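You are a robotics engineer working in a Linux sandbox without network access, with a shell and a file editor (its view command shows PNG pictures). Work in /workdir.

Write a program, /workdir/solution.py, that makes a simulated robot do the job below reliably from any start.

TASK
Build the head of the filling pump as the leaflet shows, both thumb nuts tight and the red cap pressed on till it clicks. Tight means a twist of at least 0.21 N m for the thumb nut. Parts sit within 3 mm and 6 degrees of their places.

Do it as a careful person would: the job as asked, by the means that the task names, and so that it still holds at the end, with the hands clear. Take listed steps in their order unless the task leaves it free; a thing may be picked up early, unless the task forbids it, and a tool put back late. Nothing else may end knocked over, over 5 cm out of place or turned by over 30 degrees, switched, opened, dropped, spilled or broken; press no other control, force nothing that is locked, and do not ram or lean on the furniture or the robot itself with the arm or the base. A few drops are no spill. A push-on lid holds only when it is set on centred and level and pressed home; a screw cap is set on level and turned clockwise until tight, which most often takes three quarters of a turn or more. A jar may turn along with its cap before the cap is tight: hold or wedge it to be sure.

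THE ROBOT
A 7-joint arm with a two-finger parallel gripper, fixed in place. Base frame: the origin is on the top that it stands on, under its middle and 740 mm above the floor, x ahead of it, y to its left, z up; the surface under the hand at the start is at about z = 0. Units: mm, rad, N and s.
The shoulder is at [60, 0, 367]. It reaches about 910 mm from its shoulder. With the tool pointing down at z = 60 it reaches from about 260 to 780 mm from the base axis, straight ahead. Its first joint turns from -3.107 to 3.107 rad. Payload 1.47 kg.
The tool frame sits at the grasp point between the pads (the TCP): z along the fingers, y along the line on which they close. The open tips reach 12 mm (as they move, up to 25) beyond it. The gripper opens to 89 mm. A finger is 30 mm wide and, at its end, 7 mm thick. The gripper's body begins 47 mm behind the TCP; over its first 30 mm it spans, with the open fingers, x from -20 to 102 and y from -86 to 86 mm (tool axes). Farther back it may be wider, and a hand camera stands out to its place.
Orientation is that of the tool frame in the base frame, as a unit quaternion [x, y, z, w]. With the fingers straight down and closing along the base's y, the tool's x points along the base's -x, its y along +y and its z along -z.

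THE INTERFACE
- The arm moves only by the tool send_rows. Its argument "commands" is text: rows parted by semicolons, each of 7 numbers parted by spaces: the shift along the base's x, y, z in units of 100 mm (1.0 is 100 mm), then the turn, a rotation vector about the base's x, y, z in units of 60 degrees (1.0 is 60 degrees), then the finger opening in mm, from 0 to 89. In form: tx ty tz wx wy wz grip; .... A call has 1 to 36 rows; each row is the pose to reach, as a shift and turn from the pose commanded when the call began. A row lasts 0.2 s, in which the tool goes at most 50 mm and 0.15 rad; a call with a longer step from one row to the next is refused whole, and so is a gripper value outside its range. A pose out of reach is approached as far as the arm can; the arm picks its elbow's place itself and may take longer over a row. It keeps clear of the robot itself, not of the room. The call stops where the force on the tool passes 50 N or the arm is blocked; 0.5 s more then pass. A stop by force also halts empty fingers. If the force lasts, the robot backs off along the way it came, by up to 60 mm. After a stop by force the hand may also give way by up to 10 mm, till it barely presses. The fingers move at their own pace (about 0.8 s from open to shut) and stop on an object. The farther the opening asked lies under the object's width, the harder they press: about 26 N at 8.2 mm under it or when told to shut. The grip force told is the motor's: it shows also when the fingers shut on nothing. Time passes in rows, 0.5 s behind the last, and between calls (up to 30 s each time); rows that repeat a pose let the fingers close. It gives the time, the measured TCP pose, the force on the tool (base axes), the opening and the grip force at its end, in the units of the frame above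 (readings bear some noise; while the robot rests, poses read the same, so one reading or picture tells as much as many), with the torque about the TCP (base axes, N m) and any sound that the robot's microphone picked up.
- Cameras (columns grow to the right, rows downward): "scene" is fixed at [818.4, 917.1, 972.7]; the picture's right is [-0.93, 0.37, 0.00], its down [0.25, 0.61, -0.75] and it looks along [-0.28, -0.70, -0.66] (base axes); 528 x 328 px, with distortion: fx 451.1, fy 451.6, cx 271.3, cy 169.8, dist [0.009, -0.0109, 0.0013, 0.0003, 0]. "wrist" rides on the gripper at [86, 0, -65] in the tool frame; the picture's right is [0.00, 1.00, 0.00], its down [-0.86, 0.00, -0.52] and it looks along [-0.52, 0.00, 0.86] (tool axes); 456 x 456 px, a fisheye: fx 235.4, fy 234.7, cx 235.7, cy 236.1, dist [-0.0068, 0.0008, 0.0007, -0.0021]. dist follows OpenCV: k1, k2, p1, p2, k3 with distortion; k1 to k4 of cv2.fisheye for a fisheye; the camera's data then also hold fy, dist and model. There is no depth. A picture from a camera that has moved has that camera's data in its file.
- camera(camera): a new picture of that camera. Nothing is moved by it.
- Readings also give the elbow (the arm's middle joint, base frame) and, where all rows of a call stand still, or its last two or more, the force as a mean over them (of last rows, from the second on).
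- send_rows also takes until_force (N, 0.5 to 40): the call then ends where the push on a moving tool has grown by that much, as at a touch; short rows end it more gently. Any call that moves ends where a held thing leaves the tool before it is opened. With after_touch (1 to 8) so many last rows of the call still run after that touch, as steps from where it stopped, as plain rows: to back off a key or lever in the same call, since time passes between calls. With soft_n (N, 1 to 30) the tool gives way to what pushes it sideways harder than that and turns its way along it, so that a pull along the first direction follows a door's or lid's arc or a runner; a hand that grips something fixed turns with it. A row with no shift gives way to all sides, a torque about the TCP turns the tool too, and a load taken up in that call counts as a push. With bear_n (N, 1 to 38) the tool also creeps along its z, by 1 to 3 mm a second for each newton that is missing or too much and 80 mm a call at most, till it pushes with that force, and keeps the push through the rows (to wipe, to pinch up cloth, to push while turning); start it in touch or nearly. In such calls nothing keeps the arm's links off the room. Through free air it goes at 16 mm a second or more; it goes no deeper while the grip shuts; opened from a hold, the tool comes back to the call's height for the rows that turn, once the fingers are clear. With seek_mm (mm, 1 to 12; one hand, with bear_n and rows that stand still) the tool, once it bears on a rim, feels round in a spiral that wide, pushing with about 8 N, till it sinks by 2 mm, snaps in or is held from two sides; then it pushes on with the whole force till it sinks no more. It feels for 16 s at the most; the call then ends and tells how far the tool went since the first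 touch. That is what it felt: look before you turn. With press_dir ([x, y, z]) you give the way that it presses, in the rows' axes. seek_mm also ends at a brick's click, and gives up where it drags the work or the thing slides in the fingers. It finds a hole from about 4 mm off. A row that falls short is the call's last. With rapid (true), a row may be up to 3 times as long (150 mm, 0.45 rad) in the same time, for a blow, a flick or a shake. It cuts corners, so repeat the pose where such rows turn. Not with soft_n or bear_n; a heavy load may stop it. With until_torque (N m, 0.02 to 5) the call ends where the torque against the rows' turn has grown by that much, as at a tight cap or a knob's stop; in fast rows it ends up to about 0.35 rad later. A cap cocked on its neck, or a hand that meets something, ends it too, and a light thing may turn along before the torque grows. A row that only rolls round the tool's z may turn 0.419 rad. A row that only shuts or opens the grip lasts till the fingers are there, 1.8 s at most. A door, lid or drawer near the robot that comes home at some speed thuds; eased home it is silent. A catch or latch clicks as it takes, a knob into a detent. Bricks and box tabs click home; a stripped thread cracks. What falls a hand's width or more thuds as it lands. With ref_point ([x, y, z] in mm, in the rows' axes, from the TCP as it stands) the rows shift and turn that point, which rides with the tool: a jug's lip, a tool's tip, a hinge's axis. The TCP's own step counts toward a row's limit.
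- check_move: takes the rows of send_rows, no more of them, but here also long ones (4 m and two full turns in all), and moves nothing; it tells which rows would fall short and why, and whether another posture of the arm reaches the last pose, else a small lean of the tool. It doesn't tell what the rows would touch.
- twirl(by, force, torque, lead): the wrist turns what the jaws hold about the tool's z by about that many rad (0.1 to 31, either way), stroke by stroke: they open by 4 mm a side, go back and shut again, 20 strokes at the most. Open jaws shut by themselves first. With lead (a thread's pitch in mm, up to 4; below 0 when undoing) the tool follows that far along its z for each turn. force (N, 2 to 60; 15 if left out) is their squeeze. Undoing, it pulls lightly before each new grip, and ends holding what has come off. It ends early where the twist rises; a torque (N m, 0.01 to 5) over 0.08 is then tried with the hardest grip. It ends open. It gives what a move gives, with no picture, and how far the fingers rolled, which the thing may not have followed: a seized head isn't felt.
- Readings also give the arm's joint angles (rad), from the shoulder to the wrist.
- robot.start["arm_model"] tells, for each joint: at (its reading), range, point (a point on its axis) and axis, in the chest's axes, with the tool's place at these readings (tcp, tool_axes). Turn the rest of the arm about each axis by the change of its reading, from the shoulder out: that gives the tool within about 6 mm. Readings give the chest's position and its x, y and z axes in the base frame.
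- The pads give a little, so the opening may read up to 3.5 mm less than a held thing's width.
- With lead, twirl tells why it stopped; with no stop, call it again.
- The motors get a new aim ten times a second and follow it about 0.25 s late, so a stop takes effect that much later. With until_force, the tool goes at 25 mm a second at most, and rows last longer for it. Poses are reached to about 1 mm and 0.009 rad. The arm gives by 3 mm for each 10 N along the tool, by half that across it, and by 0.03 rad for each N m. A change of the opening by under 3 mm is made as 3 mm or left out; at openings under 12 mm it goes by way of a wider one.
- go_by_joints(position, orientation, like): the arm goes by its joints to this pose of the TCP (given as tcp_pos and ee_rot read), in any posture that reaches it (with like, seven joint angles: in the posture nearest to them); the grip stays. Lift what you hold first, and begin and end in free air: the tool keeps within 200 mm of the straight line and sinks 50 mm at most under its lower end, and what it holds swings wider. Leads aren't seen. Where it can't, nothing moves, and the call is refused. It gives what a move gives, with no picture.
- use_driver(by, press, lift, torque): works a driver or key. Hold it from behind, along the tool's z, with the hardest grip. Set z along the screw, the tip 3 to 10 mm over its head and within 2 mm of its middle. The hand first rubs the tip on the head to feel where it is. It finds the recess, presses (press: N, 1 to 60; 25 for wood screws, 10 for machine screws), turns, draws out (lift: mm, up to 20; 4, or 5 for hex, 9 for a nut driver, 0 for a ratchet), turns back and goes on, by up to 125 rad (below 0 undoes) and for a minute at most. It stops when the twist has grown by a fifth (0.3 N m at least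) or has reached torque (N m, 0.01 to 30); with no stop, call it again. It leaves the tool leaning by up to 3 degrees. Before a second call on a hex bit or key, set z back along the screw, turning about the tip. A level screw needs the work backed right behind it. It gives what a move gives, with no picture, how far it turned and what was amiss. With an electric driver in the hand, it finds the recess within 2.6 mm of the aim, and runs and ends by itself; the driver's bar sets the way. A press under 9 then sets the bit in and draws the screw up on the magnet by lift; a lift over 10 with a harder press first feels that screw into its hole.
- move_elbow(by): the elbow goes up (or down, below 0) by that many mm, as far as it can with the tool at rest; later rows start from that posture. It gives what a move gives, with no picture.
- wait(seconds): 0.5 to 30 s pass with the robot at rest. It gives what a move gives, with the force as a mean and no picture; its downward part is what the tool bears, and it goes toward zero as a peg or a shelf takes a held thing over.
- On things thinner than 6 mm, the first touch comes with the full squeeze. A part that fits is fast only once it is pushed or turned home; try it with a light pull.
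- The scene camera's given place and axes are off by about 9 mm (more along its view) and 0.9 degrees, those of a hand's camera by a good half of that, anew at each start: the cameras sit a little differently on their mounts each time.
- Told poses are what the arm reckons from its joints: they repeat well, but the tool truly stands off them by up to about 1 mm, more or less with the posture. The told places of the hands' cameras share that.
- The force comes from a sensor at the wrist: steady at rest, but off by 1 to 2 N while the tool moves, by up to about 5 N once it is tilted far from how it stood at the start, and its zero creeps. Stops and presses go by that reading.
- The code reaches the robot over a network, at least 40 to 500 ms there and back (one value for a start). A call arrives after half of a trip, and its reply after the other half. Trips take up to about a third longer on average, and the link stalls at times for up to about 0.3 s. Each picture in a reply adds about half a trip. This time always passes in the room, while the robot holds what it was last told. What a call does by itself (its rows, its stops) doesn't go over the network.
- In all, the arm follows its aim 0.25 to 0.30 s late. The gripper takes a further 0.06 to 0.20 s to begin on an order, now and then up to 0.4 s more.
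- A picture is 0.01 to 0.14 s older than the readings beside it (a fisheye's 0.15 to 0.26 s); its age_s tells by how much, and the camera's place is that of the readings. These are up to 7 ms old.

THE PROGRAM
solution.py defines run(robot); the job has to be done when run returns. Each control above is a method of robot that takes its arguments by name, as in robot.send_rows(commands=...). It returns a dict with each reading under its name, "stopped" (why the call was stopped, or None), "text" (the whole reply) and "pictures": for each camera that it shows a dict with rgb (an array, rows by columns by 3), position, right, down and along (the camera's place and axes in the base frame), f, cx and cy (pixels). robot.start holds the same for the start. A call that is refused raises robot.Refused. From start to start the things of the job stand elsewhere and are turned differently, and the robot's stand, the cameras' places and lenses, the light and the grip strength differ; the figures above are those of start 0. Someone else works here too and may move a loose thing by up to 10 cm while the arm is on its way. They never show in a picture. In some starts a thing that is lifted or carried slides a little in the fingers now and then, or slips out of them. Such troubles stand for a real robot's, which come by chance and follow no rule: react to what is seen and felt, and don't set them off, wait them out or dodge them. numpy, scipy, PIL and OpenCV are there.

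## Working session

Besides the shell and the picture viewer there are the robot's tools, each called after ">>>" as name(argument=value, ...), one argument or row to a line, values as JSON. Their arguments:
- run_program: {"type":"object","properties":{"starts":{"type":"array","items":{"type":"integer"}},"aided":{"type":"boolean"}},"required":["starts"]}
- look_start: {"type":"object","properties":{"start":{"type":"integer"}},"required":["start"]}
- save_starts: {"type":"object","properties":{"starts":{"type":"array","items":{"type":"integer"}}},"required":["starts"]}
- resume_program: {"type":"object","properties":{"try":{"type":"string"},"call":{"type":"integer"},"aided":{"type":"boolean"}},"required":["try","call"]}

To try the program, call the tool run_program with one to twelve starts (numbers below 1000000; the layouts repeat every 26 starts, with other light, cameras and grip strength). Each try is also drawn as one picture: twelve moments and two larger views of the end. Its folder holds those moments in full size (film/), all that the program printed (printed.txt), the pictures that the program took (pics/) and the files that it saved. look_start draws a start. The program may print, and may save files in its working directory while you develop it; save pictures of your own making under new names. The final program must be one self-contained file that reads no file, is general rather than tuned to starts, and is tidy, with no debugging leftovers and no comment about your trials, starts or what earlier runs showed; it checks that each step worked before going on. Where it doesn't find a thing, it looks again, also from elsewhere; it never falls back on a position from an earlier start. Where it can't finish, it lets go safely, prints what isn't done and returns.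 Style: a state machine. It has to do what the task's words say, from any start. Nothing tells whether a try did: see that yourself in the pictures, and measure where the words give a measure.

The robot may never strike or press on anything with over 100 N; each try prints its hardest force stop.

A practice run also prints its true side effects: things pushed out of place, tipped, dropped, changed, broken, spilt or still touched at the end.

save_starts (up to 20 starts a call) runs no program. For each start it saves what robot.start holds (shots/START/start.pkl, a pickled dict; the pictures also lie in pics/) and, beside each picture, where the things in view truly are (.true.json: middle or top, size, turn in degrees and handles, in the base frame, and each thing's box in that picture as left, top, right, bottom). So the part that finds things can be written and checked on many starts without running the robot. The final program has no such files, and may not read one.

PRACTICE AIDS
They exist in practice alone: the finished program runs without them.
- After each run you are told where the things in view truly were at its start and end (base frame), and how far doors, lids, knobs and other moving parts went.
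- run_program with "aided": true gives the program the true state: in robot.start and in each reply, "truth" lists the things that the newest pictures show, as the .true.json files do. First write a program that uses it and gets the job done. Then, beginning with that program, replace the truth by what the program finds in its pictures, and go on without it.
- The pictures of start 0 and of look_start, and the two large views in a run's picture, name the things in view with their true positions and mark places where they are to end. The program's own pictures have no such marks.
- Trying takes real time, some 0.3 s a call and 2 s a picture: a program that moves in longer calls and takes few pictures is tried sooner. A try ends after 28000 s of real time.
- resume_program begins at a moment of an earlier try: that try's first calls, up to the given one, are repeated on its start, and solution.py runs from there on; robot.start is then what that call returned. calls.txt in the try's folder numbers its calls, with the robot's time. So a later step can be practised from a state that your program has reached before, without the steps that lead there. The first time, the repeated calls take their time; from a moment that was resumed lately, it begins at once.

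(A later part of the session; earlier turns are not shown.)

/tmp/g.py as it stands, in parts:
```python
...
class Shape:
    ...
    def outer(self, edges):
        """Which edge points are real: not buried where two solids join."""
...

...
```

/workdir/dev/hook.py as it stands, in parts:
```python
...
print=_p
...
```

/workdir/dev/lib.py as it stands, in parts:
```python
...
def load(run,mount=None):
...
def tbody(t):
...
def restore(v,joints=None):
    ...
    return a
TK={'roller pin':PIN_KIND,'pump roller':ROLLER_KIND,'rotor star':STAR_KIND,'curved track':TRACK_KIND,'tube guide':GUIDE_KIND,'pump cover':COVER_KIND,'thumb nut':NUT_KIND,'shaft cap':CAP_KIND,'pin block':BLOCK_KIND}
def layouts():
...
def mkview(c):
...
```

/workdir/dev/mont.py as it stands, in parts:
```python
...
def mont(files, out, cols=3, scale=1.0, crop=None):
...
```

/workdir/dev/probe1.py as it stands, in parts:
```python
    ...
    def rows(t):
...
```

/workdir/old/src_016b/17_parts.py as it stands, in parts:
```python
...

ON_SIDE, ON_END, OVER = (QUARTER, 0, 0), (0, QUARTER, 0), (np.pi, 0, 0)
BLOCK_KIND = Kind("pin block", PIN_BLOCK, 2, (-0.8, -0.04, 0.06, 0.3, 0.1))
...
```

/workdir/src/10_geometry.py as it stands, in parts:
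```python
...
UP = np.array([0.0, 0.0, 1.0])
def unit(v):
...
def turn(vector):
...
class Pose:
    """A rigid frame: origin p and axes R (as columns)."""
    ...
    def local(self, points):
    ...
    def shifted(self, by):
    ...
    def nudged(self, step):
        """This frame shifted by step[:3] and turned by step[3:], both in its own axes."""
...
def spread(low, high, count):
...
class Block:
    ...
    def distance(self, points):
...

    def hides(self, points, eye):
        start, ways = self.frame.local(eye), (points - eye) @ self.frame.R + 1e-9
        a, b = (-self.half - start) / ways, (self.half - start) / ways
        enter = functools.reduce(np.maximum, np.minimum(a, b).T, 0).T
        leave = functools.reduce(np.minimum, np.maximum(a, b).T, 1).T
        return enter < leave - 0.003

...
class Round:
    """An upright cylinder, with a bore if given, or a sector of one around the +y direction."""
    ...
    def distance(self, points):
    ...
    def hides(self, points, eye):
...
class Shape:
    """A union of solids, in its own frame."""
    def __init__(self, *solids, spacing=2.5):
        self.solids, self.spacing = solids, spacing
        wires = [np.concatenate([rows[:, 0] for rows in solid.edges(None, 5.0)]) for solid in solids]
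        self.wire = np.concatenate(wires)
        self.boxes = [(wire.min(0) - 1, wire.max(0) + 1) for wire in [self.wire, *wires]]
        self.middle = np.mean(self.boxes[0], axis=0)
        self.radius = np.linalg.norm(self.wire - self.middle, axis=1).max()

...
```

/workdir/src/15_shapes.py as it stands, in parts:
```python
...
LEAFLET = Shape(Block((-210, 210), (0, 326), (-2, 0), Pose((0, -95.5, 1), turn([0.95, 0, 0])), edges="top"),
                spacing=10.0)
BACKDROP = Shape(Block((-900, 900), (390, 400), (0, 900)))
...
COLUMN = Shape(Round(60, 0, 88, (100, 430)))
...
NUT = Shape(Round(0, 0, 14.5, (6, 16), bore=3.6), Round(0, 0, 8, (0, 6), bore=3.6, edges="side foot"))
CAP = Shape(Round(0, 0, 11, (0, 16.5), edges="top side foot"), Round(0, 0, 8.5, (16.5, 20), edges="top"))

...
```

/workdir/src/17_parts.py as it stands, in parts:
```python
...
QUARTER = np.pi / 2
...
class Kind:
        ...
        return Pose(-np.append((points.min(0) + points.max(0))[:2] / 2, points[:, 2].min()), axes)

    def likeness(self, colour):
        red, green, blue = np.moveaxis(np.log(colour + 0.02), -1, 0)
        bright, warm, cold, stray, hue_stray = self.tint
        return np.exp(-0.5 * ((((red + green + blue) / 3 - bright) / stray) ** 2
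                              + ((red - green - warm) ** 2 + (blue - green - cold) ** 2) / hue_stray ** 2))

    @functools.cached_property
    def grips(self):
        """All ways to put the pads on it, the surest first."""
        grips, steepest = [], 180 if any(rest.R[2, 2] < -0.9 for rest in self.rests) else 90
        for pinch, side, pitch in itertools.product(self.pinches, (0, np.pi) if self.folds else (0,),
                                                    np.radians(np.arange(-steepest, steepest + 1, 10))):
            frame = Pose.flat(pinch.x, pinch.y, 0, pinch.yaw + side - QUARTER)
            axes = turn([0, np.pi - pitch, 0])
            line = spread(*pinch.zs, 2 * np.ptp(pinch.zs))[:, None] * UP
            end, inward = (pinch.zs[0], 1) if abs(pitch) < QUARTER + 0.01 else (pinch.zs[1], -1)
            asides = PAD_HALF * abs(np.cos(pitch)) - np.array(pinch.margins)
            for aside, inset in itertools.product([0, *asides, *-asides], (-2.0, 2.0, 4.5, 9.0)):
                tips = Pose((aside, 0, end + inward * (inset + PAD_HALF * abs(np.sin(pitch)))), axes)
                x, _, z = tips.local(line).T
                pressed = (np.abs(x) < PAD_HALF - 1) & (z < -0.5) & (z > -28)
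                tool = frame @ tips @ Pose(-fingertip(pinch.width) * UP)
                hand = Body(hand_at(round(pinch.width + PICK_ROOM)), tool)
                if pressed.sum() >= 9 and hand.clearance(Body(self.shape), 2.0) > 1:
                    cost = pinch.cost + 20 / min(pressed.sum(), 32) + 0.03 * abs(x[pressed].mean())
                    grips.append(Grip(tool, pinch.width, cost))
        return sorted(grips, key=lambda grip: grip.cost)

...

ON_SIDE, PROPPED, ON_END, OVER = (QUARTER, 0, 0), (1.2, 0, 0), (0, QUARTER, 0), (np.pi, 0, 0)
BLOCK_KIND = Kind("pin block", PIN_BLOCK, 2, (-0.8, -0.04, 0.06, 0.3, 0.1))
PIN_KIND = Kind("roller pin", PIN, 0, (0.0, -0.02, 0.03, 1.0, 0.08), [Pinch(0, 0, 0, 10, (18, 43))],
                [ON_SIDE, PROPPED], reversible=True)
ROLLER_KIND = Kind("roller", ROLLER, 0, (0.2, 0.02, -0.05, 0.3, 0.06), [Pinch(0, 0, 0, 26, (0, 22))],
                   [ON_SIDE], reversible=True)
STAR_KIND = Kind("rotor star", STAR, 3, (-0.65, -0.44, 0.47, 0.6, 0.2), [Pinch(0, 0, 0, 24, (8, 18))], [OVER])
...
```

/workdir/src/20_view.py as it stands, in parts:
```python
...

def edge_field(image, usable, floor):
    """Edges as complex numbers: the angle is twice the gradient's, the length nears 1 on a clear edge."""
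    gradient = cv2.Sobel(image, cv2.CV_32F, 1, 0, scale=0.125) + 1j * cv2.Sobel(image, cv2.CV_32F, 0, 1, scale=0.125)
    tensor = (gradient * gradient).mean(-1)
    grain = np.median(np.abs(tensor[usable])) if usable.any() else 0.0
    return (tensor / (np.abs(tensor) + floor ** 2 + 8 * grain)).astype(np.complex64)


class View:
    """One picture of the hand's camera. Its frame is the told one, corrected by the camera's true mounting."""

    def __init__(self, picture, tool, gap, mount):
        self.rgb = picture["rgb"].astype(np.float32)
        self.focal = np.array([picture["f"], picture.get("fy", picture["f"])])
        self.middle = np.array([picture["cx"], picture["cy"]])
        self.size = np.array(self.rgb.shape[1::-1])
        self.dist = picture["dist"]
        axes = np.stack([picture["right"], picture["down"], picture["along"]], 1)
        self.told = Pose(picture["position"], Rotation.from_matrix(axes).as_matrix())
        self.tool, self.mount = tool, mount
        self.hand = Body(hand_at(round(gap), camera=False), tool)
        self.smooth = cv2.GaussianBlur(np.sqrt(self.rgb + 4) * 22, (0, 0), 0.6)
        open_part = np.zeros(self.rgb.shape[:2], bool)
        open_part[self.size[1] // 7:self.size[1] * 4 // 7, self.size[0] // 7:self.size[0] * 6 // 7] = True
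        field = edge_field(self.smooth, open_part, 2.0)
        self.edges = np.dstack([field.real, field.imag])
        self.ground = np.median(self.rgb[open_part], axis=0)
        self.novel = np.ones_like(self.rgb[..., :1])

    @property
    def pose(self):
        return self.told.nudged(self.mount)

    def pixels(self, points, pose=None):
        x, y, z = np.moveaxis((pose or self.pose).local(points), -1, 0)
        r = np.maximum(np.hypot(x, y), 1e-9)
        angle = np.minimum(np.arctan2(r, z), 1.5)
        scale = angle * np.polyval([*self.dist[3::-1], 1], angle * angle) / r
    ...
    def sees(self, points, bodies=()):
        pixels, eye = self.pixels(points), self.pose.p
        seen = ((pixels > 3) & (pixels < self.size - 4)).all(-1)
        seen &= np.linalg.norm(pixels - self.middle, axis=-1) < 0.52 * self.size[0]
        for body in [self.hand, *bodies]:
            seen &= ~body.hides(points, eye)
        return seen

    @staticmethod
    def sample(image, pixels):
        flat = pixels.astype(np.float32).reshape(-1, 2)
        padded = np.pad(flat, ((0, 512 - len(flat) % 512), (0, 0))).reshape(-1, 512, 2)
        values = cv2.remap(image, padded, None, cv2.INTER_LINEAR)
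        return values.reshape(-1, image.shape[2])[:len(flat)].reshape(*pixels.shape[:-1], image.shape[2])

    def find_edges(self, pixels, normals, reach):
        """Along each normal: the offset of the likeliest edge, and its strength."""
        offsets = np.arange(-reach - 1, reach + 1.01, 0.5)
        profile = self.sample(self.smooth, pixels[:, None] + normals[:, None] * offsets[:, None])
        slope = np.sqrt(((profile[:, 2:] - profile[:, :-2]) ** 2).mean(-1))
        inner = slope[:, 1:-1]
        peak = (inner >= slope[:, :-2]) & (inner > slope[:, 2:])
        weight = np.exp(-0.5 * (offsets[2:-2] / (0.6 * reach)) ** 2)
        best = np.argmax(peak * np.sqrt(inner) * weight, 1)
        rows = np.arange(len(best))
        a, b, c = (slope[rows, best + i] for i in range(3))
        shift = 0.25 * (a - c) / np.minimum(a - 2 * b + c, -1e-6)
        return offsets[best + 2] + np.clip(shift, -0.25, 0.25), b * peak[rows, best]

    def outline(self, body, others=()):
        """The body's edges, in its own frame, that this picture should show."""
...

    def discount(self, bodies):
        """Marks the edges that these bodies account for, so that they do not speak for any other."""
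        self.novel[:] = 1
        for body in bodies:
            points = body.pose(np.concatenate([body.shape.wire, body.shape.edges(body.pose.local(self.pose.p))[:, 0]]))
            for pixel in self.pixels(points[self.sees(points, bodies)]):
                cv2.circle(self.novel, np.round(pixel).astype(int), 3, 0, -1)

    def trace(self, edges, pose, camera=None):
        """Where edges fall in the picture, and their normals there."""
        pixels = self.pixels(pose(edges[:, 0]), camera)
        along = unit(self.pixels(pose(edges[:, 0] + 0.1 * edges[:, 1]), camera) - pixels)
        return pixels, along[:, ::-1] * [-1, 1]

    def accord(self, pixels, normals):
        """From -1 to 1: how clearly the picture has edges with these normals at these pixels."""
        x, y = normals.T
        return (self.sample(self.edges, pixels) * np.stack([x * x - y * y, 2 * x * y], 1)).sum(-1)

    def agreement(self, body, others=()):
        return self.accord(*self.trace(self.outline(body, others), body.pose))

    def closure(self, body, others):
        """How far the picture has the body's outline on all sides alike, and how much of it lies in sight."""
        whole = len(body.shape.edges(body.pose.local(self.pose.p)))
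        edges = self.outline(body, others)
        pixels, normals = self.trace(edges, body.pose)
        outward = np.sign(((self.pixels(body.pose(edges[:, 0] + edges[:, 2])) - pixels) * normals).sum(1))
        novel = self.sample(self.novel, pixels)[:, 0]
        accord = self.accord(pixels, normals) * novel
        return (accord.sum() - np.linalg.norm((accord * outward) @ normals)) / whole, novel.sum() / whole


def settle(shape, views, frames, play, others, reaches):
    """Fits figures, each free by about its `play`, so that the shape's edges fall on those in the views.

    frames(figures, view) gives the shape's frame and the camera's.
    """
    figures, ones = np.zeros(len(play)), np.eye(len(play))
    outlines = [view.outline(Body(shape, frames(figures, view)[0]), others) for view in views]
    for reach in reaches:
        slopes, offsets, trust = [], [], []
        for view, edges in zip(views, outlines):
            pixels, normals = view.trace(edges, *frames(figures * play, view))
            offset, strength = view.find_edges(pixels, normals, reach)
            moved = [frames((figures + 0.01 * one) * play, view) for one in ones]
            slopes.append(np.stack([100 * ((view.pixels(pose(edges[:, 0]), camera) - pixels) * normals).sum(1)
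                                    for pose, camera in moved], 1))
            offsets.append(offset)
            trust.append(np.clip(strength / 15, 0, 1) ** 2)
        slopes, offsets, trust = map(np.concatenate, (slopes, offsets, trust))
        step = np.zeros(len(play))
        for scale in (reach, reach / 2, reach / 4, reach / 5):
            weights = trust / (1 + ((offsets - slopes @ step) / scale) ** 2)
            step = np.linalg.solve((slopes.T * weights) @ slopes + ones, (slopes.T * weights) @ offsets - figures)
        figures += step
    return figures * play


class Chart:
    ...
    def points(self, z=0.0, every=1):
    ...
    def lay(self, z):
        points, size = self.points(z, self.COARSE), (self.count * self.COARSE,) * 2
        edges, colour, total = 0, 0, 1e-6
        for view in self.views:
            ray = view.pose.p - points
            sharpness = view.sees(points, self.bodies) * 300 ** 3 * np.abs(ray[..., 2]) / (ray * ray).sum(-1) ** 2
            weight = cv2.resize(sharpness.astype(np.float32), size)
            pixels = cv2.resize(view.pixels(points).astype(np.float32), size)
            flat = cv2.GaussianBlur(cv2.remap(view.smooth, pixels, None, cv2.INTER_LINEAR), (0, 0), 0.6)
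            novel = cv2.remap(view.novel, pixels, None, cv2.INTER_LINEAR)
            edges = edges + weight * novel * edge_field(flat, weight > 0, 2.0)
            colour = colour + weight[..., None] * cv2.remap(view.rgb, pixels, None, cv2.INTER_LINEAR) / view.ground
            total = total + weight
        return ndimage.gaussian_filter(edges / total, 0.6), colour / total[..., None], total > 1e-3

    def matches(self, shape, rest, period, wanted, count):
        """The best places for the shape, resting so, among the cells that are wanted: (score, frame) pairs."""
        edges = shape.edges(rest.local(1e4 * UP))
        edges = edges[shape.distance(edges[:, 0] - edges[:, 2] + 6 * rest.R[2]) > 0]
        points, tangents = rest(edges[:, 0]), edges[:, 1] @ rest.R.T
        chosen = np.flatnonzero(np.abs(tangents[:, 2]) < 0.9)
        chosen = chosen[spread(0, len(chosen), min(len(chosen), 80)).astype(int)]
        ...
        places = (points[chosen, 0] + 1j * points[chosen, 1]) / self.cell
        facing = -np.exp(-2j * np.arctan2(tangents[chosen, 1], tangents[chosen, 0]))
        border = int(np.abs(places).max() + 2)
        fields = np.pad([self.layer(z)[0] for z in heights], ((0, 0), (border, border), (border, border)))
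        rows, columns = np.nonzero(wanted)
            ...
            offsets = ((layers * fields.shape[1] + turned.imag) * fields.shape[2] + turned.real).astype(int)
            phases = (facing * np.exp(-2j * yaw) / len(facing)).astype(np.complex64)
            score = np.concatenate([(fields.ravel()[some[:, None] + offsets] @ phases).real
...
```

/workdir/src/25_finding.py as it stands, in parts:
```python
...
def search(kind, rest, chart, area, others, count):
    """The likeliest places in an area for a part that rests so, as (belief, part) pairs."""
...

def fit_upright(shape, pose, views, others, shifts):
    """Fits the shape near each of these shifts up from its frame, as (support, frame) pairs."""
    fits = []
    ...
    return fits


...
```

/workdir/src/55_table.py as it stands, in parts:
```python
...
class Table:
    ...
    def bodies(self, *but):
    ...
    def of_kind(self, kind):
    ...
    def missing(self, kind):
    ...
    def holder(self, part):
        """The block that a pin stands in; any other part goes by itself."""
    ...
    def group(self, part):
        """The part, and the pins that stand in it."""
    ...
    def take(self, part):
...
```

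```bash
cd /workdir && cat > dev/t45.py <<'E'
# build dev/insp.pkl: one record per inspection of the given runs
exec(open('dev/lib.py').read())
import os,re
os.makedirs('dev/insp',exist_ok=True)
for run in sys.argv[1:]:
    L=[c for c in pickle.load(open(run+'/log.pkl','rb'))]
    lines=open(run+'/trace.txt').read().split('\n'); pics=[]; state=None
    for l in lines:
        m=re.search(r'== (\w+) (\d+)',l)
        if m:
            if state=='inspect' and pics: 
                name='dev/insp/%s_%03d.pkl'%(run.split('start')[1],pics[0]); nxt=L[min(pics[-1]+1,len(L)-1)]
                pickle.dump([L[i] for i in pics],open(name,'wb'))
            state=m.group(1); pics=[]
        m=re.search(r'   pic (\d+)',l)
        if m: pics.append(int(m.group(1)))
E
OMP_NUM_THREADS=1 python dev/t45.py runs/017_start*; ls dev/insp | wc -l; du -sh dev/insp
cat >> dev/lib.py <<'E'
def insp(name):
    """views, table, spot, unknown truths of a saved inspection"""
    V=[mkview(c) for c in pickle.load(open('dev/insp/%s.pkl'%name,'rb'))]; a=restore(V[-1]); t=a.table
    for v in V: v.mount=a.arm.mount
    t.pins_in_block=sum(t.holder(p) is not p for p in t.loose) if t.of_kind(BLOCK_KIND) else max(0,3-len(t.fitted))
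    t.occupied=[tbody(x).middle for x in layouts()[int(name.split('_')[0])%26][2] if x['name']!='leaflet']
    A=np.zeros((3,3)); b=np.zeros(3)
    for v in V:
        r=v.told.R@unit([0,-0.25,1]); M=np.eye(3)-np.outer(r,r); A+=M; b+=M@v.told.p
    spot=np.linalg.solve(A+1e-4*np.eye(3),b)
    T={}
    for v in V:
        for x in v.truth or []:
            if x['name'] in TK and t.missing(TK[x['name']])>0 and all(np.linalg.norm(p.middle-x['centre'])>(13 if p.kind is STAR_KIND else 8) for p in t.loose+t.fitted if p.kind is TK[x['name']]):
                T[x['name'],tuple(np.round(np.array(x['centre'])/6))]=x
    return V,a,spot,list(T.values())
def crop(v,point,bodies=(),w=40,size=240,others=()):
    c=v.pixels(np.array(point,float)).astype(int); lo=np.clip(c-[w,w],0,456-2*w); z=size/2/w
    im=cv2.resize(v.rgb[lo[1]:lo[1]+2*w,lo[0]:lo[0]+2*w,::-1].astype(np.uint8),None,fx=z,fy=z,interpolation=cv2.INTER_CUBIC)
    for b in bodies:
        for q in (v.pixels(b.pose(v.outline(b,others)[:,0]))-lo+0.5)*z-0.5: cv2.circle(im,(int(round(q[0])),int(round(q[1]))),0,(0,255,255),-1)
    return im
E
cat > dev/t46.py <<'E'
exec(open('dev/lib.py').read())
import os
for f in sorted(os.listdir('dev/insp')):
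    V,a,spot,T=insp(f[:-4]); t=a.table
    print(f[:-4],len(V),spot.round().astype(int),[(x['name'].split()[-1],*map(int,x['centre']),x['tilt']) for x in T if np.linalg.norm((x['centre']-spot)[:2])<230 and (x['tilt'] or x['centre'][2]>30 or 'pin' in x['name'])])
E
OMP_NUM_THREADS=1 python dev/t46.py | grep -v '\[\]' | sed "s/[',()]//g" | awk '{k=$0; sub(/^[^]]*\]/,"",k); if(k!=p) printf "%s%s;  ", $1,k; else printf "%s; ", $1; p=k}'
```

```text
163
295M	dev/insp
104_020 [pin 411 9 102 18];  104_023; 105_011 [pin 526 98 26 4];  105_052 [roller 766 47 13 90];  105_058 [roller 765 46 13 90];  105_064 [roller 767 45 13 90];  105_090 [guide 349 67 9 90];  105_096 [guide 656 92 9 90];  105_117 [nut 245 -223 8 180];  105_126; 105_129; 105_132; 105_135; 106_017 [pin 415 -84 75 90];  106_027 [pin 490 21 26 0];  106_056 [star 363 -72 117 0];  106_059; 106_062; 106_065; 106_103 [cap 389 -49 145 90];  106_114 [cap 371 -81 150 84];  106_117; 106_120; 107_014 [pin 337 620 5 90];  107_022 [pin 370 403 75 90];  107_028; 107_031; 107_034; 107_037; 107_071 [track 422 343 105 90];  107_074; 107_080; 107_085 [block 421 570 8 0];  107_091 [guide 266 609 9 90];  108_018 [pin 590 245 26 0];  108_026 [pin 635 38 5 90];  108_029; 108_033; 108_043 [pin 488 39 97 0];  108_053 [roller 493 82 83 90];  108_069; 108_073 [block 590 245 8 0];  108_082 [roller 493 82 83 90];  108_088; 108_093; 108_117 [guide 332 149 9 90];  109_030 [pin 421 -99 97 0];  109_074 [star 341 -80 79 180];  109_080; 109_083; 109_110 [nut 472 -26 153 29];  109_113; 109_116; 109_119; 110_014 [pin 336 270 26 0];  110_067 [guide 157 149 21 180];  110_070; 110_073; 110_076; 110_098 [cap 488 -357 11 90];  111_024 [pin 409 187 75 90];  111_034 [pin 356 234 75 90];  111_037; 111_040; 111_054 [roller 326 149 124 22];  111_057; 111_098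 [roller 185 442 11 180];  111_102 [block 385 358 8 0];  112_024 [pin 495 -97 75 90];  112_032 [pin 421 -99 97 0];  112_036; 112_039; 112_081 [roller 672 311 13 90];  112_099 [roller 215 177 13 90];  112_109 [roller 453 -67 99 90];  112_112; 113_033 [pin 448 141 31 18];  113_036; 113_075 [roller 455 -179 13 90];  113_078; 113_083 [roller 454 -195 13 90];  114_020 [pin 384 -65 75 90];  114_030 [pin 621 105 26 0];  114_036 [pin 384 -65 75 90];  114_039; 114_042; 114_045; 114_106 [nut 384 -101 149 90];  114_110; 114_115; 114_119; 115_014 [pin 693 12 26 0];  115_025 [pin 484 -9 85 104];  115_033; 115_036; 115_039; 115_042; 115_111 [nut 298 63 8 180];  115_114; 115_117; 115_120; 
```

```bash
cd /workdir && cat > dev/t47.py <<'E'
# crops round the unknown truths of inspections (3 views each)
exec(open('dev/lib.py').read())
ims=[]
for n in sys.argv[1:]:
    V,a,spot,T=insp(n); T=[x for x in T if x['tilt'] or x['centre'][2]>30 or 'pin' in x['name']]
    for v in (V+V)[:3]: ims.append(crop(v,T[0]['centre'],w=36,size=165))
mont(ims,'v/a.png',9,1.0)
E
OMP_NUM_THREADS=1 python dev/t47.py 104_020 105_011 106_017 107_014 107_022 108_026 108_043 111_024 111_034 112_024 113_033 114_020 115_025 105_052 108_053 111_054 112_081 112_099 113_075 112_109 109_110 114_106 105_117 115_111
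```

```text
(no output)
```

View /workdir/v/a.png

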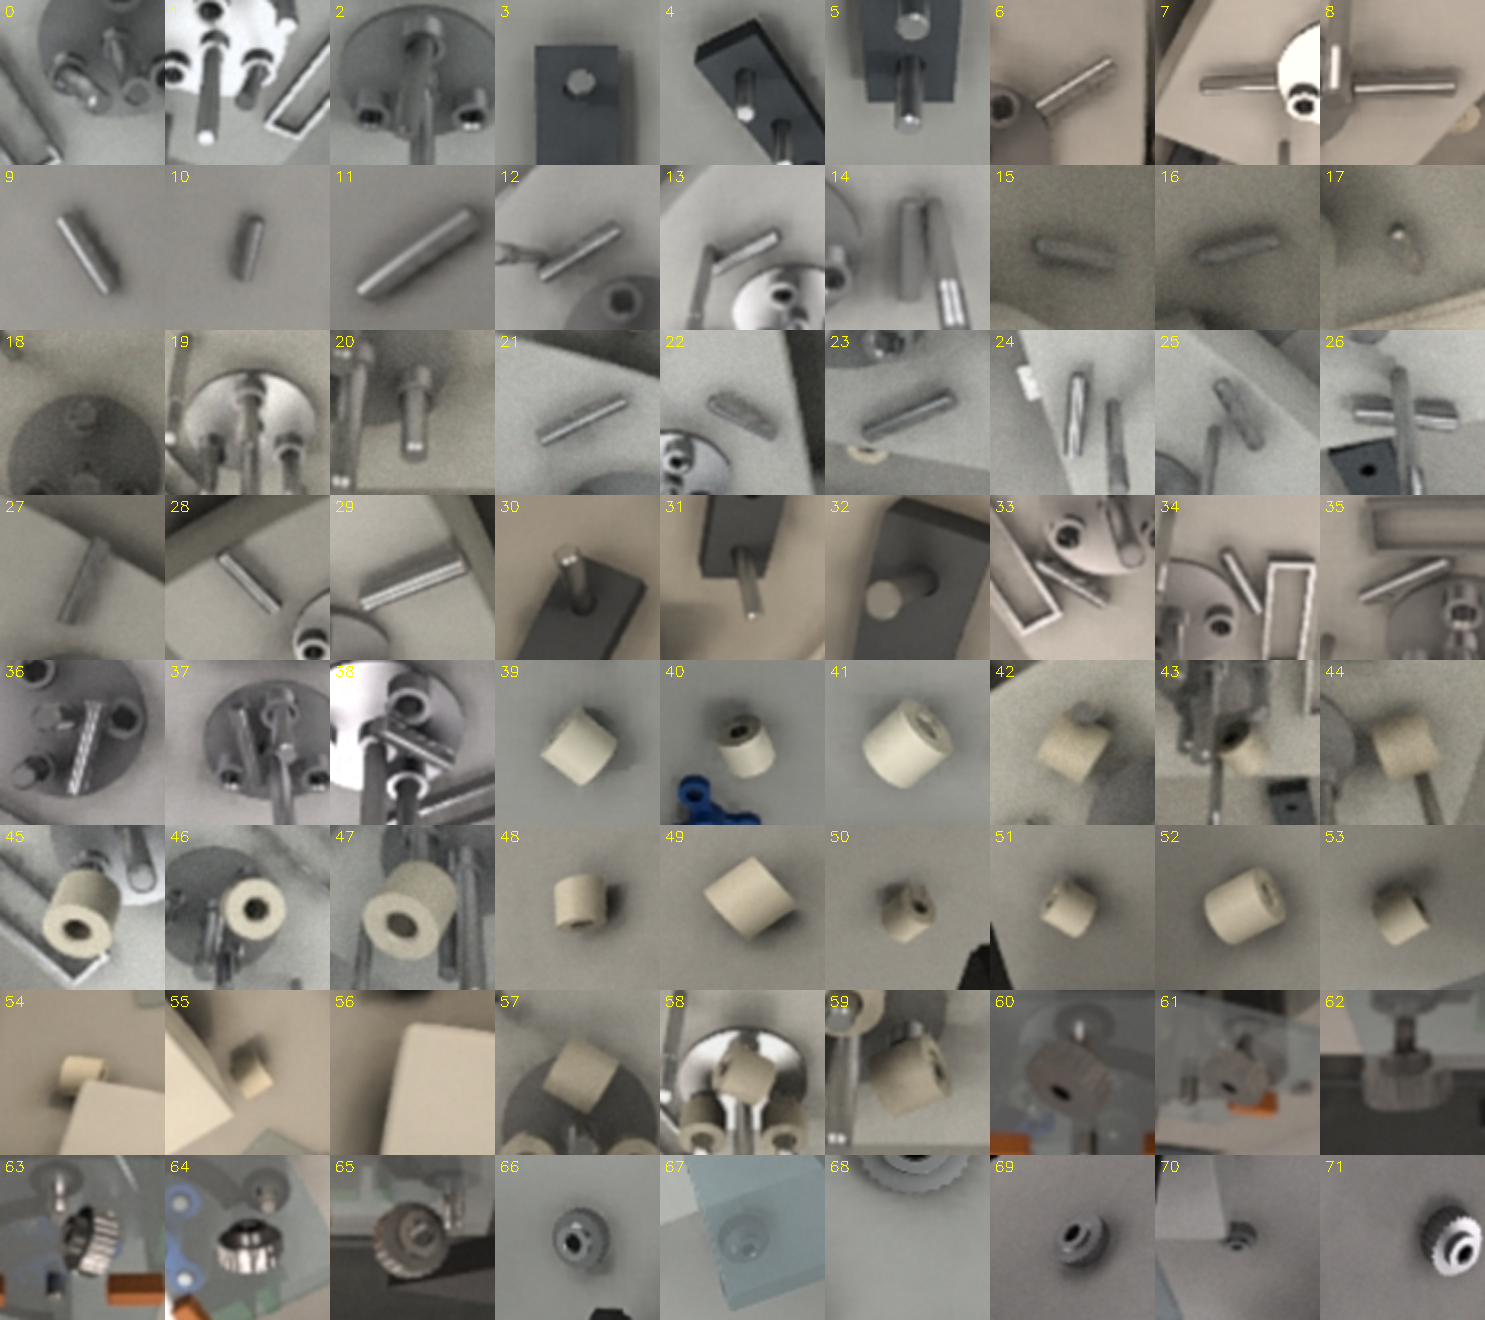

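```bash
cd /workdir && python - <<'E'
def sub(f,a,b):
    s=open(f).read(); assert a in s,(f,a); open(f,'w').write(s.replace(a,b,1))
def cut(f,a,b,new=''):
    s=open(f).read(); i=s.index(a); j=s.index(b,i); open(f,'w').write(s[:i]+new+s[j:])
V='src/20_view.py'
cut(V,'def edge_field','class View','''def gradient_of(image):
    return np.stack([cv2.Sobel(image, cv2.CV_32F, *order, scale=0.125) for order in ((1, 0), (0, 1))], -1)


def edge_field(gradient, usable):
    """Edges as complex numbers: the angle is twice the gradient's, the length nears 1 on a clear edge."""
    tensor = ((gradient[..., 0] + 1j * gradient[..., 1]) ** 2).mean(-1)
    grain = np.median(np.abs(tensor[usable])) if usable.any() else 0.0
    return (tensor / (np.abs(tensor) + 4 + 8 * grain)).astype(np.complex64)


def facing(normals):
    """The factors that turn the edge field into its accord with these normals."""
    return (normals[..., 0] - 1j * normals[..., 1]) ** 2


''')
cut(V,'        open_part = np.zeros','    @property','''        self.open_part = np.zeros(self.rgb.shape[:2], bool)
        self.open_part[self.size[1] // 7:self.size[1] * 4 // 7, self.size[0] // 7:self.size[0] * 6 // 7] = True
        self.edges = self.novel = edge_field(gradient_of(self.smooth), self.open_part)
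        self.ground = np.median(self.rgb[self.open_part], axis=0)

''')
cut(V,'    @staticmethod\n    def sample','    def find_edges','''    @staticmethod
    def sample(image, pixels):
        layers = np.atleast_3d(image).view(np.float32)
        flat = pixels.astype(np.float32).reshape(-1, 2)
        padded = np.pad(flat, ((0, 512 - len(flat) % 512), (0, 0))).reshape(-1, 512, 2)
        values = cv2.remap(layers, padded, None, cv2.INTER_LINEAR).reshape(-1, layers.shape[2])[:len(flat)]
        return values.view(image.dtype).reshape(*pixels.shape[:-1], *image.shape[2:])

''')
cut(V,'    def discount(self','    def trace(','''    def discount(self, bodies):
        """Keeps as novel only those edges that are no soft shadows and that none of these bodies accounts for."""
        fresh = np.ones_like(self.rgb[..., :1])
        around = [offset for offset in itertools.product(range(-3, 4), repeat=2) if np.hypot(*offset) < 3.7]
        for body in bodies:
            edges = np.concatenate([body.shape.all_edges, body.shape.edges(body.pose.local(self.pose.p))])
            pixels, normals = self.trace(edges[self.sees(body.pose(edges[:, 0]), bodies)], body.pose)
            x, y = np.round(pixels[:, None] + around).astype(int).T
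            alike = (self.edges[y, x] * facing(normals)).real > 0.2 * np.abs(self.edges[y, x])
            fresh[y[alike], x[alike]] = 0
        gradient, fresh = gradient_of(self.smooth), fresh[..., None]
        shading, share = (ndimage.gaussian_filter(image, (3, 3, 0, 0)) for image in (gradient * fresh, fresh))
        self.novel = edge_field(fresh * (gradient - shading / (share + 1e-3)), self.open_part)

''')
cut(V,'    def accord(self','    def agreement','''    def accord(self, pixels, normals, field=None):
        """From -1 to 1: how clearly the picture has edges with these normals at these pixels."""
        return (self.sample(self.edges if field is None else field, pixels) * facing(normals)).real

''')
cut(V,'        novel = self.sample(self.novel','def settle','''        accord = self.accord(pixels, normals, self.novel)
        return (accord.sum() - np.linalg.norm((accord * outward) @ normals)) / whole, len(edges) / whole


''')
sub(V,'''            novel = cv2.remap(view.novel, pixels, None, cv2.INTER_LINEAR)
            edges = edges + weight * novel * edge_field(flat, weight > 0, 2.0)''','''            edges = edges + weight * edge_field(gradient_of(flat), weight > 0)''')
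sub(V,'''        facing = -np.exp(-2j * np.arctan2(tangents[chosen, 1], tangents[chosen, 0]))
''','''        across = -facing(unit(tangents[chosen, :2]))
''')
sub(V,'''(facing * np.exp(-2j * yaw) / len(facing))''','''(across * np.exp(-2j * yaw) / len(across))''')
G='src/10_geometry.py'
sub(G,'''        wires = [np.concatenate([rows[:, 0] for rows in solid.edges(None, 5.0)]) for solid in solids]
        self.wire = np.concatenate(wires)
        self.boxes = [(wire.min(0) - 1, wire.max(0) + 1) for wire in [self.wire, *wires]]''','''        wires = [np.concatenate(solid.edges(None, 5.0)) for solid in solids]
        self.all_edges = np.concatenate(wires)
        self.wire = self.all_edges[:, 0].copy()
        self.boxes = [(edges[:, 0].min(0) - 1, edges[:, 0].max(0) + 1) for edges in [self.all_edges, *wires]]''')
sub(G,'''    def hides(self, points, eye):
        return self.shape.hides(self.pose.local(points), self.pose.local(eye))''','''    def hides(self, points, eye):
        rays, line = unit(points - eye), self.middle - eye
        hidden = line @ line - np.maximum(rays @ line, 0) ** 2 < (self.shape.radius + 1) ** 2
        if hidden.any():
            hidden[hidden] = self.shape.hides(self.pose.local(points[hidden]), self.pose.local(eye))
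        return hidden''')
sub('src/15_shapes.py','CAP = Shape(Round(0, 0, 11, (0, 16.5), edges="top side foot"),','CAP = Shape(Round(0, 0, 11, (0, 16.5), bore=5.0),')
E
cat > dev/new_find.py <<'E'
def suspects(kind, views, centre, bodies, count):
    """Points in space, near something to lie on, at which the views agree on novel edges of this kind's colour."""
    steps, radius = np.arange(-240, 241, 5.0), kind.shape.radius
    grid = np.stack(np.meshgrid(centre[0] + steps, centre[1] + steps, np.arange(6, 180, 7.0)), -1)
    footing = ndimage.distance_transform_edt(np.pad(np.min([body.distance(grid[::2, ::2]) for body in bodies], axis=0) > 4, ((0, 0), (0, 0), (1, 0))), (10, 10, 7))
    return grid
E
OMP_NUM_THREADS=1 python - <<'E'
exec(open('/workdir/dev/lib.py').read())
ims=[]
for n in ('104_020','108_026','115_025'):
    V,a,spot,T=insp(n); t=a.table
    for v in V[:2]:
        t0=time.time(); v.discount(t.bodies()); print('%.2f'%(time.time()-t0),end=' ')
        im=v.rgb[...,::-1]*0.6; im[...,2]+=170*np.abs(v.novel)
        ims.append(np.clip(im,0,255).astype(np.uint8)[:340])
mont(ims,'v/a.png',3,1.08)
E
```

```text
0.18 0.22 0.22 0.24 0.23 0.23 
```

View /workdir/v/a.png

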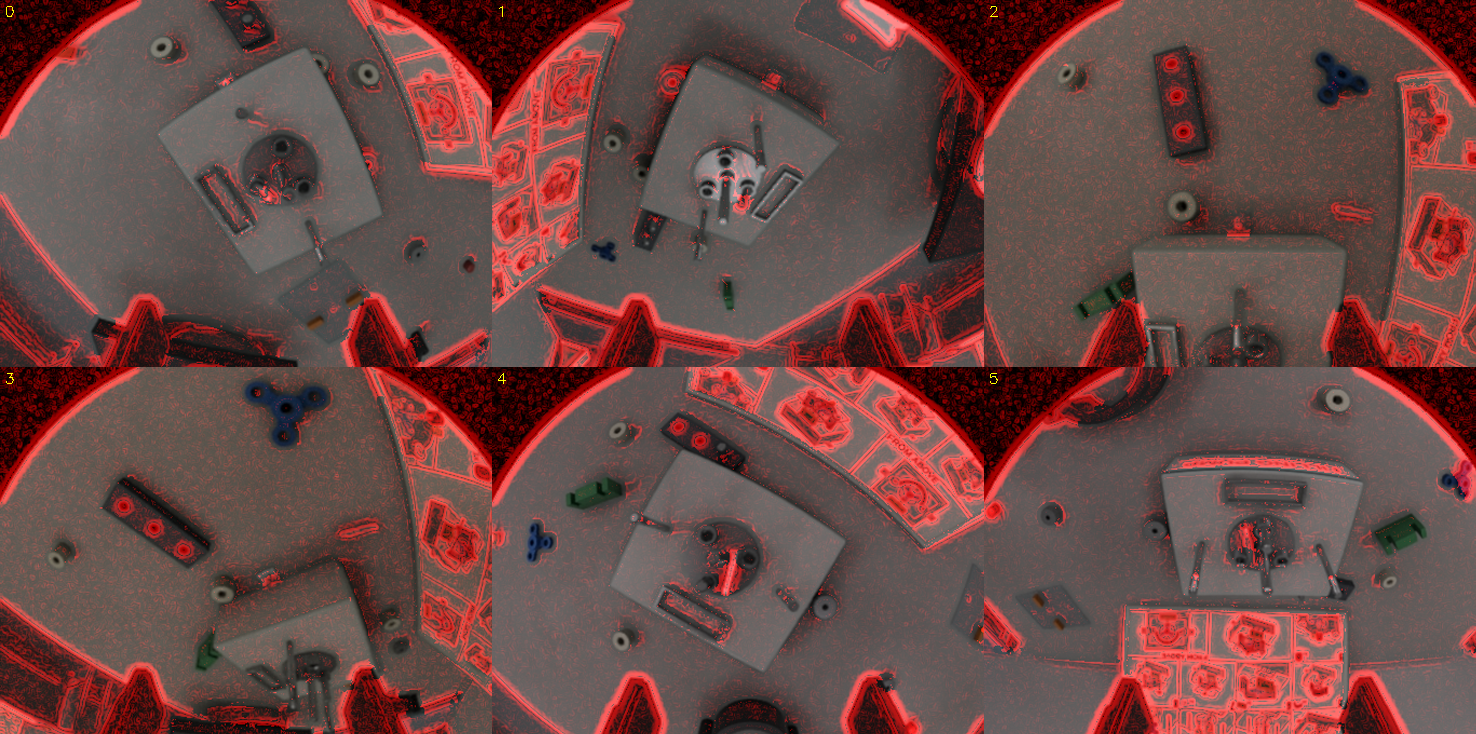

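```bash
cd /workdir && python - <<'E'
def sub(f,a,b):
    s=open(f).read(); assert a in s,(f,a); open(f,'w').write(s.replace(a,b,1))
def cut(f,a,b,new=''):
    s=open(f).read(); i=s.index(a); j=s.index(b,i); open(f,'w').write(s[:i]+new+s[j:])
V='src/20_view.py'
cut(V,'        shading, share =','    def trace(','''        soft = fresh / (1 + (gradient ** 2).sum((2, 3), keepdims=True) / 200) ** 2
        shading, share = (ndimage.gaussian_filter(image, (3, 3, 0, 0)) for image in (gradient * soft, soft))
        self.novel = edge_field(fresh * (gradient - shading / (share + 0.01)), self.open_part)

''')
sub('src/17_parts.py','''    @functools.cached_property
    def grips''','''    @functools.cached_property
    def attitudes(self):
        """The axes that it may have after a fall: a round part at any slant, another in one of its rests."""
        steepest = 180 if len(self.alike) == len(self.spins) else 90
        slants = [turn([angle, 0, 0]) for angle in np.radians(np.arange(0, steepest + 1, 15))]
        attitudes = []
        for axes in [rest.R for rest in self.rests] if self.folds else slants:
            sweep = 1 / self.folds if self.folds and abs(axes[2, 2]) > 0.9 else 1 if self.folds else np.hypot(*axes[2, :2])
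            period = 2 * np.pi * (sweep if self.folds else 1)
            attitudes += [turn(yaw * UP) @ axes for yaw in spread(0, period, sweep * min(1.5 * self.shape.radius, 72))]
        return attitudes

    @functools.cached_property
    def grips''')
sub('src/17_parts.py','[ON_SIDE, PROPPED], reversible','[ON_SIDE], reversible')
sub('src/17_parts.py','ON_SIDE, PROPPED, ON_END, OVER = (QUARTER, 0, 0), (1.2, 0, 0), (0, QUARTER, 0), (np.pi, 0, 0)','ON_SIDE, ON_END, OVER = (QUARTER, 0, 0), (0, QUARTER, 0), (np.pi, 0, 0)')
sub('src/25_finding.py','''def fit_upright(''','''def suspects(kind, views, centre, bodies, count):
    """Points near something to lie on, at which the views agree on novel edges of this kind's colour."""
    steps, radius = np.arange(-240, 241, 5.0), kind.shape.radius
    grid = np.stack(np.meshgrid(centre[0] + steps, centre[1] + steps, np.arange(6, 180, 7.0)), -1)
    logs, shown = 0, 0
    for view in views:
        colour = ndimage.maximum_filter(kind.likeness(cv2.blur(view.rgb, (3, 3)) / view.ground), 5)
        cue = np.abs(view.novel) ** 2 * (0.1 + colour)
        for size in (1.4 * radius, 0.6 * radius):
            cue = ndimage.uniform_filter(cue, int(size))
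        seen = view.sees(grid, [body for body in bodies if body.shape.radius > 110])
        logs, shown = logs + seen * np.log(view.sample(cue.astype(np.float32), view.pixels(grid)) + 0.01), shown + seen
    merit = np.where(shown > 1, (logs + np.log(0.02)) / (shown + 1), -9)
    best = np.argsort(-merit, axis=None)[:6000]
    points, picks = grid.reshape(-1, 3)[best], []
    room = np.min([body.distance(points) for body in bodies], axis=0)
    printed = np.any([body.distance(points) < 20 for body in bodies if body.shape in (LEAFLET, BACKDROP, COLUMN)], axis=0)
    points = points[(room > 2 - radius / 4) & (np.minimum(room, points[:, 2]) < radius) & ~printed]
    while len(points) and len(picks) < count:
        picks.append(points[0])
        points = points[np.linalg.norm(points - points[0], axis=1) > 0.8 * radius]
    return picks


def orient(kind, views, spot):
    """For each attitude of the kind, its best frame near the spot by the novel edges: (score, frame) pairs."""
    shape, step = kind.shape, max(1.5, kind.shape.radius / 14)
    shifts = step * np.array(list(itertools.product(range(-8, 9), repeat=3)))
    windows = []
    for view in [view for view in views if view.sees(spot[None])[0]]:
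        moves = np.round(view.pixels(spot + shifts) - view.pixels(spot)).astype(int)
        moves, which = np.unique(moves @ [1, view.size[0]], return_inverse=True)
        windows.append((view, ndimage.gaussian_filter(view.novel, step / 2).ravel(), moves, which))
    found = []
    for axes in kind.attitudes:
        pose, total = Pose(spot - axes @ shape.middle, axes), np.zeros(len(shifts))
        for view, field, moves, which in windows:
            edges = shape.edges(pose.local(view.pose.p))
            pixels, normals = view.trace(edges[spread(0, len(edges), 60).astype(int)], pose)
            cells = np.round(pixels).astype(int) @ [1, view.size[0]]
            accord = (field.take(moves[:, None] + cells, mode="clip") @ facing(normals).astype(np.complex64)).real / 60
            total += (accord[which] - 0.1) * np.sqrt(len(edges))
        found.append((total.max(), pose.shifted(shifts[np.argmax(total)])))
    return sorted(found, key=lambda pair: -pair[0])


def fit_freely(shape, pose, views, others):
    middle = pose @ Pose(shape.middle)

    def frames(figures, view):
        return middle.nudged(figures) @ Pose(-shape.middle), view.pose

    return frames(settle(shape, views, frames, (2, 2, 2, 0.1, 0.1, 0.1), others, (4, 3, 2, 1.5, 1.5)), views[0])[0]


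def fit_upright(''')
E
cat > dev/t48.py <<'E'
# locator + sampler on saved inspections
exec(open('dev/lib.py').read())
for n in sys.argv[1:]:
    V,a,spot,T=insp(n); t=a.table; B=t.bodies()
    for v in V: v.discount(B)
    for x in T:
        kind=TK[x['name']]; c=np.array(x['centre'])
        if np.abs(c-spot)[:2].max()>235: continue
        t0=time.time(); S=suspects(kind,V,spot,B,5); t1=time.time()
        d=[np.linalg.norm(s-c) for s in S]; k=int(np.argmin(d)) if d else -1
        F=orient(kind,V,S[k]) if d else []
        print(n,x['name'].split()[-1],x['tilt'],'far %.0f'%np.linalg.norm((c-spot)[:2]),'rank',k,'d %.0f'%d[k] if d else '','| '+' '.join('%.1f d%.0f l%.0f'%(s,np.linalg.norm(p(kind.shape.middle)-c),np.degrees(p.lean)) for s,p in F[:3]),'t %.1f %.1f'%(t1-t0,time.time()-t1),flush=True)
E
(OMP_NUM_THREADS=1 timeout 560 python dev/t48.py 104_020 105_011 106_017 107_014 107_022 108_026 108_043 111_024 111_034 112_024 113_033 114_020 115_025 105_052 108_053 111_054 > /tmp/a.txt 2>&1 & OMP_NUM_THREADS=1 timeout 560 python dev/t48.py 112_081 112_099 113_075 112_109 109_110 114_106 105_117 115_111 105_090 106_056 106_103 106_114 107_071 109_074 110_067 110_098 111_098 > /tmp/b.txt 2>&1; wait); cat /tmp/a.txt /tmp/b.txt
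```

```text
104_020 pin 18 far 7 rank 1 d 234 | 15.1 d228 l60 14.8 d225 l60 13.6 d225 l60 t 3.2 0.7
104_020 nut 0 far 141 rank -1  |  t 3.1 0.0
105_011 pin 4 far 4 rank 4 d 9 | 7.4 d6 l0 5.5 d12 l30 4.8 d6 l15 t 2.5 0.9
106_017 pin 90 far 23 rank 3 d 156 | 8.4 d156 l45 6.4 d144 l75 6.1 d145 l60 t 2.9 0.8
107_014 pin 90 far 99 rank 3 d 6 | 17.0 d7 l75 16.7 d10 l60 16.6 d5 l90 t 2.9 1.0
107_022 pin 90 far 27 rank 0 d 195 | 9.1 d208 l60 8.6 d208 l75 8.5 d207 l75 t 3.6 0.8
108_026 pin 90 far 120 rank 4 d 88 | 6.1 d92 l45 5.7 d94 l75 5.7 d96 l90 t 3.3 0.9
108_043 pin 0 far 1 rank 3 d 193 | 12.7 d187 l60 12.5 d190 l60 10.9 d188 l45 t 3.4 0.8
111_024 pin 90 far 25 rank 4 d 164 | 7.0 d159 l45 5.8 d178 l30 5.5 d170 l15 t 2.5 0.7
111_024 nut 0 far 157 rank 1 d 141 | 3.3 d138 l90 2.7 d138 l90 2.7 d132 l60 t 2.5 0.8
111_034 pin 90 far 30 rank 2 d 219 | 9.0 d209 l60 8.8 d210 l60 8.8 d210 l75 t 2.7 0.7
112_024 pin 90 far 38 rank 1 d 148 | 7.5 d148 l45 7.3 d144 l30 7.2 d148 l30 t 2.6 0.7
113_033 pin 18 far 89 rank 3 d 112 | 7.9 d96 l45 6.5 d96 l45 5.7 d96 l60 t 2.9 0.6
114_020 pin 90 far 27 rank 1 d 244 | 8.5 d242 l45 7.8 d246 l45 6.8 d246 l75 t 3.3 0.8
115_025 pin 104 far 22 rank 0 d 215 | 7.7 d225 l60 7.6 d226 l60 7.2 d215 l45 t 3.2 0.5
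105_052 roller 90 far 10 rank 0 d 7 | 14.0 d2 l90 12.9 d2 l90 10.3 d3 l75 t 2.5 0.6
108_053 roller 90 far 59 rank -1  |  t 2.8 0.0
111_054 roller 22 far 1 rank -1  |  t 2.8 0.0
111_054 nut 0 far 160 rank -1  |  t 2.9 0.0
112_081 roller 90 far 172 rank 0 d 6 | 11.1 d4 l90 10.2 d4 l90 8.2 d5 l90 t 2.6 0.5
112_099 roller 90 far 150 rank 1 d 6 | 10.2 d3 l90 10.0 d3 l90 8.0 d3 l90 t 3.2 0.5
113_075 roller 90 far 176 rank -1  |  t 2.9 0.0
112_109 roller 90 far 1 rank -1  |  t 1.9 0.0
109_110 nut 29 far 1 rank 0 d 18 | 2.7 d22 l165 1.3 d18 l15 1.3 d12 l30 t 2.9 1.8
114_106 nut 90 far 18 rank 0 d 8 | 8.4 d2 l90 7.2 d8 l90 6.8 d2 l90 t 3.7 1.3
105_117 nut 180 far 152 rank 0 d 9 | 8.5 d2 l180 7.6 d6 l165 7.6 d5 l165 t 3.6 1.4
115_111 nut 180 far 207 rank 1 d 7 | 10.6 d4 l180 9.9 d4 l0 9.9 d3 l165 t 2.8 0.8
105_090 guide 90 far 131 rank 0 d 13 | 11.9 d3 l90 11.9 d2 l90 9.2 d4 l90 t 2.3 1.9
106_056 star 0 far 1 rank 0 d 13 | -0.6 d3 l0 -1.3 d4 l0 -1.7 d13 l180 t 2.7 0.8
106_056 nut 0 far 141 rank -1  |  t 2.6 0.0
106_103 cap 90 far 41 rank 2 d 8 | 9.1 d1 l90 8.2 d3 l90 7.9 d3 l30 t 2.7 0.9
106_114 cap 84 far 16 rank 1 d 6 | 6.4 d1 l90 6.0 d3 l75 5.9 d1 l90 t 3.1 0.9
107_071 track 90 far 68 rank 4 d 62 | 0.7 d96 l90 0.6 d96 l90 0.5 d50 l90 t 3.2 2.2
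109_074 star 180 far 84 rank 0 d 10 | 17.0 d1 l180 13.3 d1 l180 12.9 d14 l0 t 2.9 0.8
110_067 guide 180 far 74 rank 1 d 7 | 3.0 d1 l180 2.1 d1 l180 1.1 d17 l180 t 2.8 2.1
110_098 cap 90 far 26 rank 0 d 5 | 12.7 d1 l90 12.2 d2 l75 12.0 d2 l0 t 1.9 0.8
111_098 roller 180 far 55 rank 0 d 2 | 16.7 d1 l0 13.3 d3 l15 12.8 d3 l15 t 2.1 0.5
```

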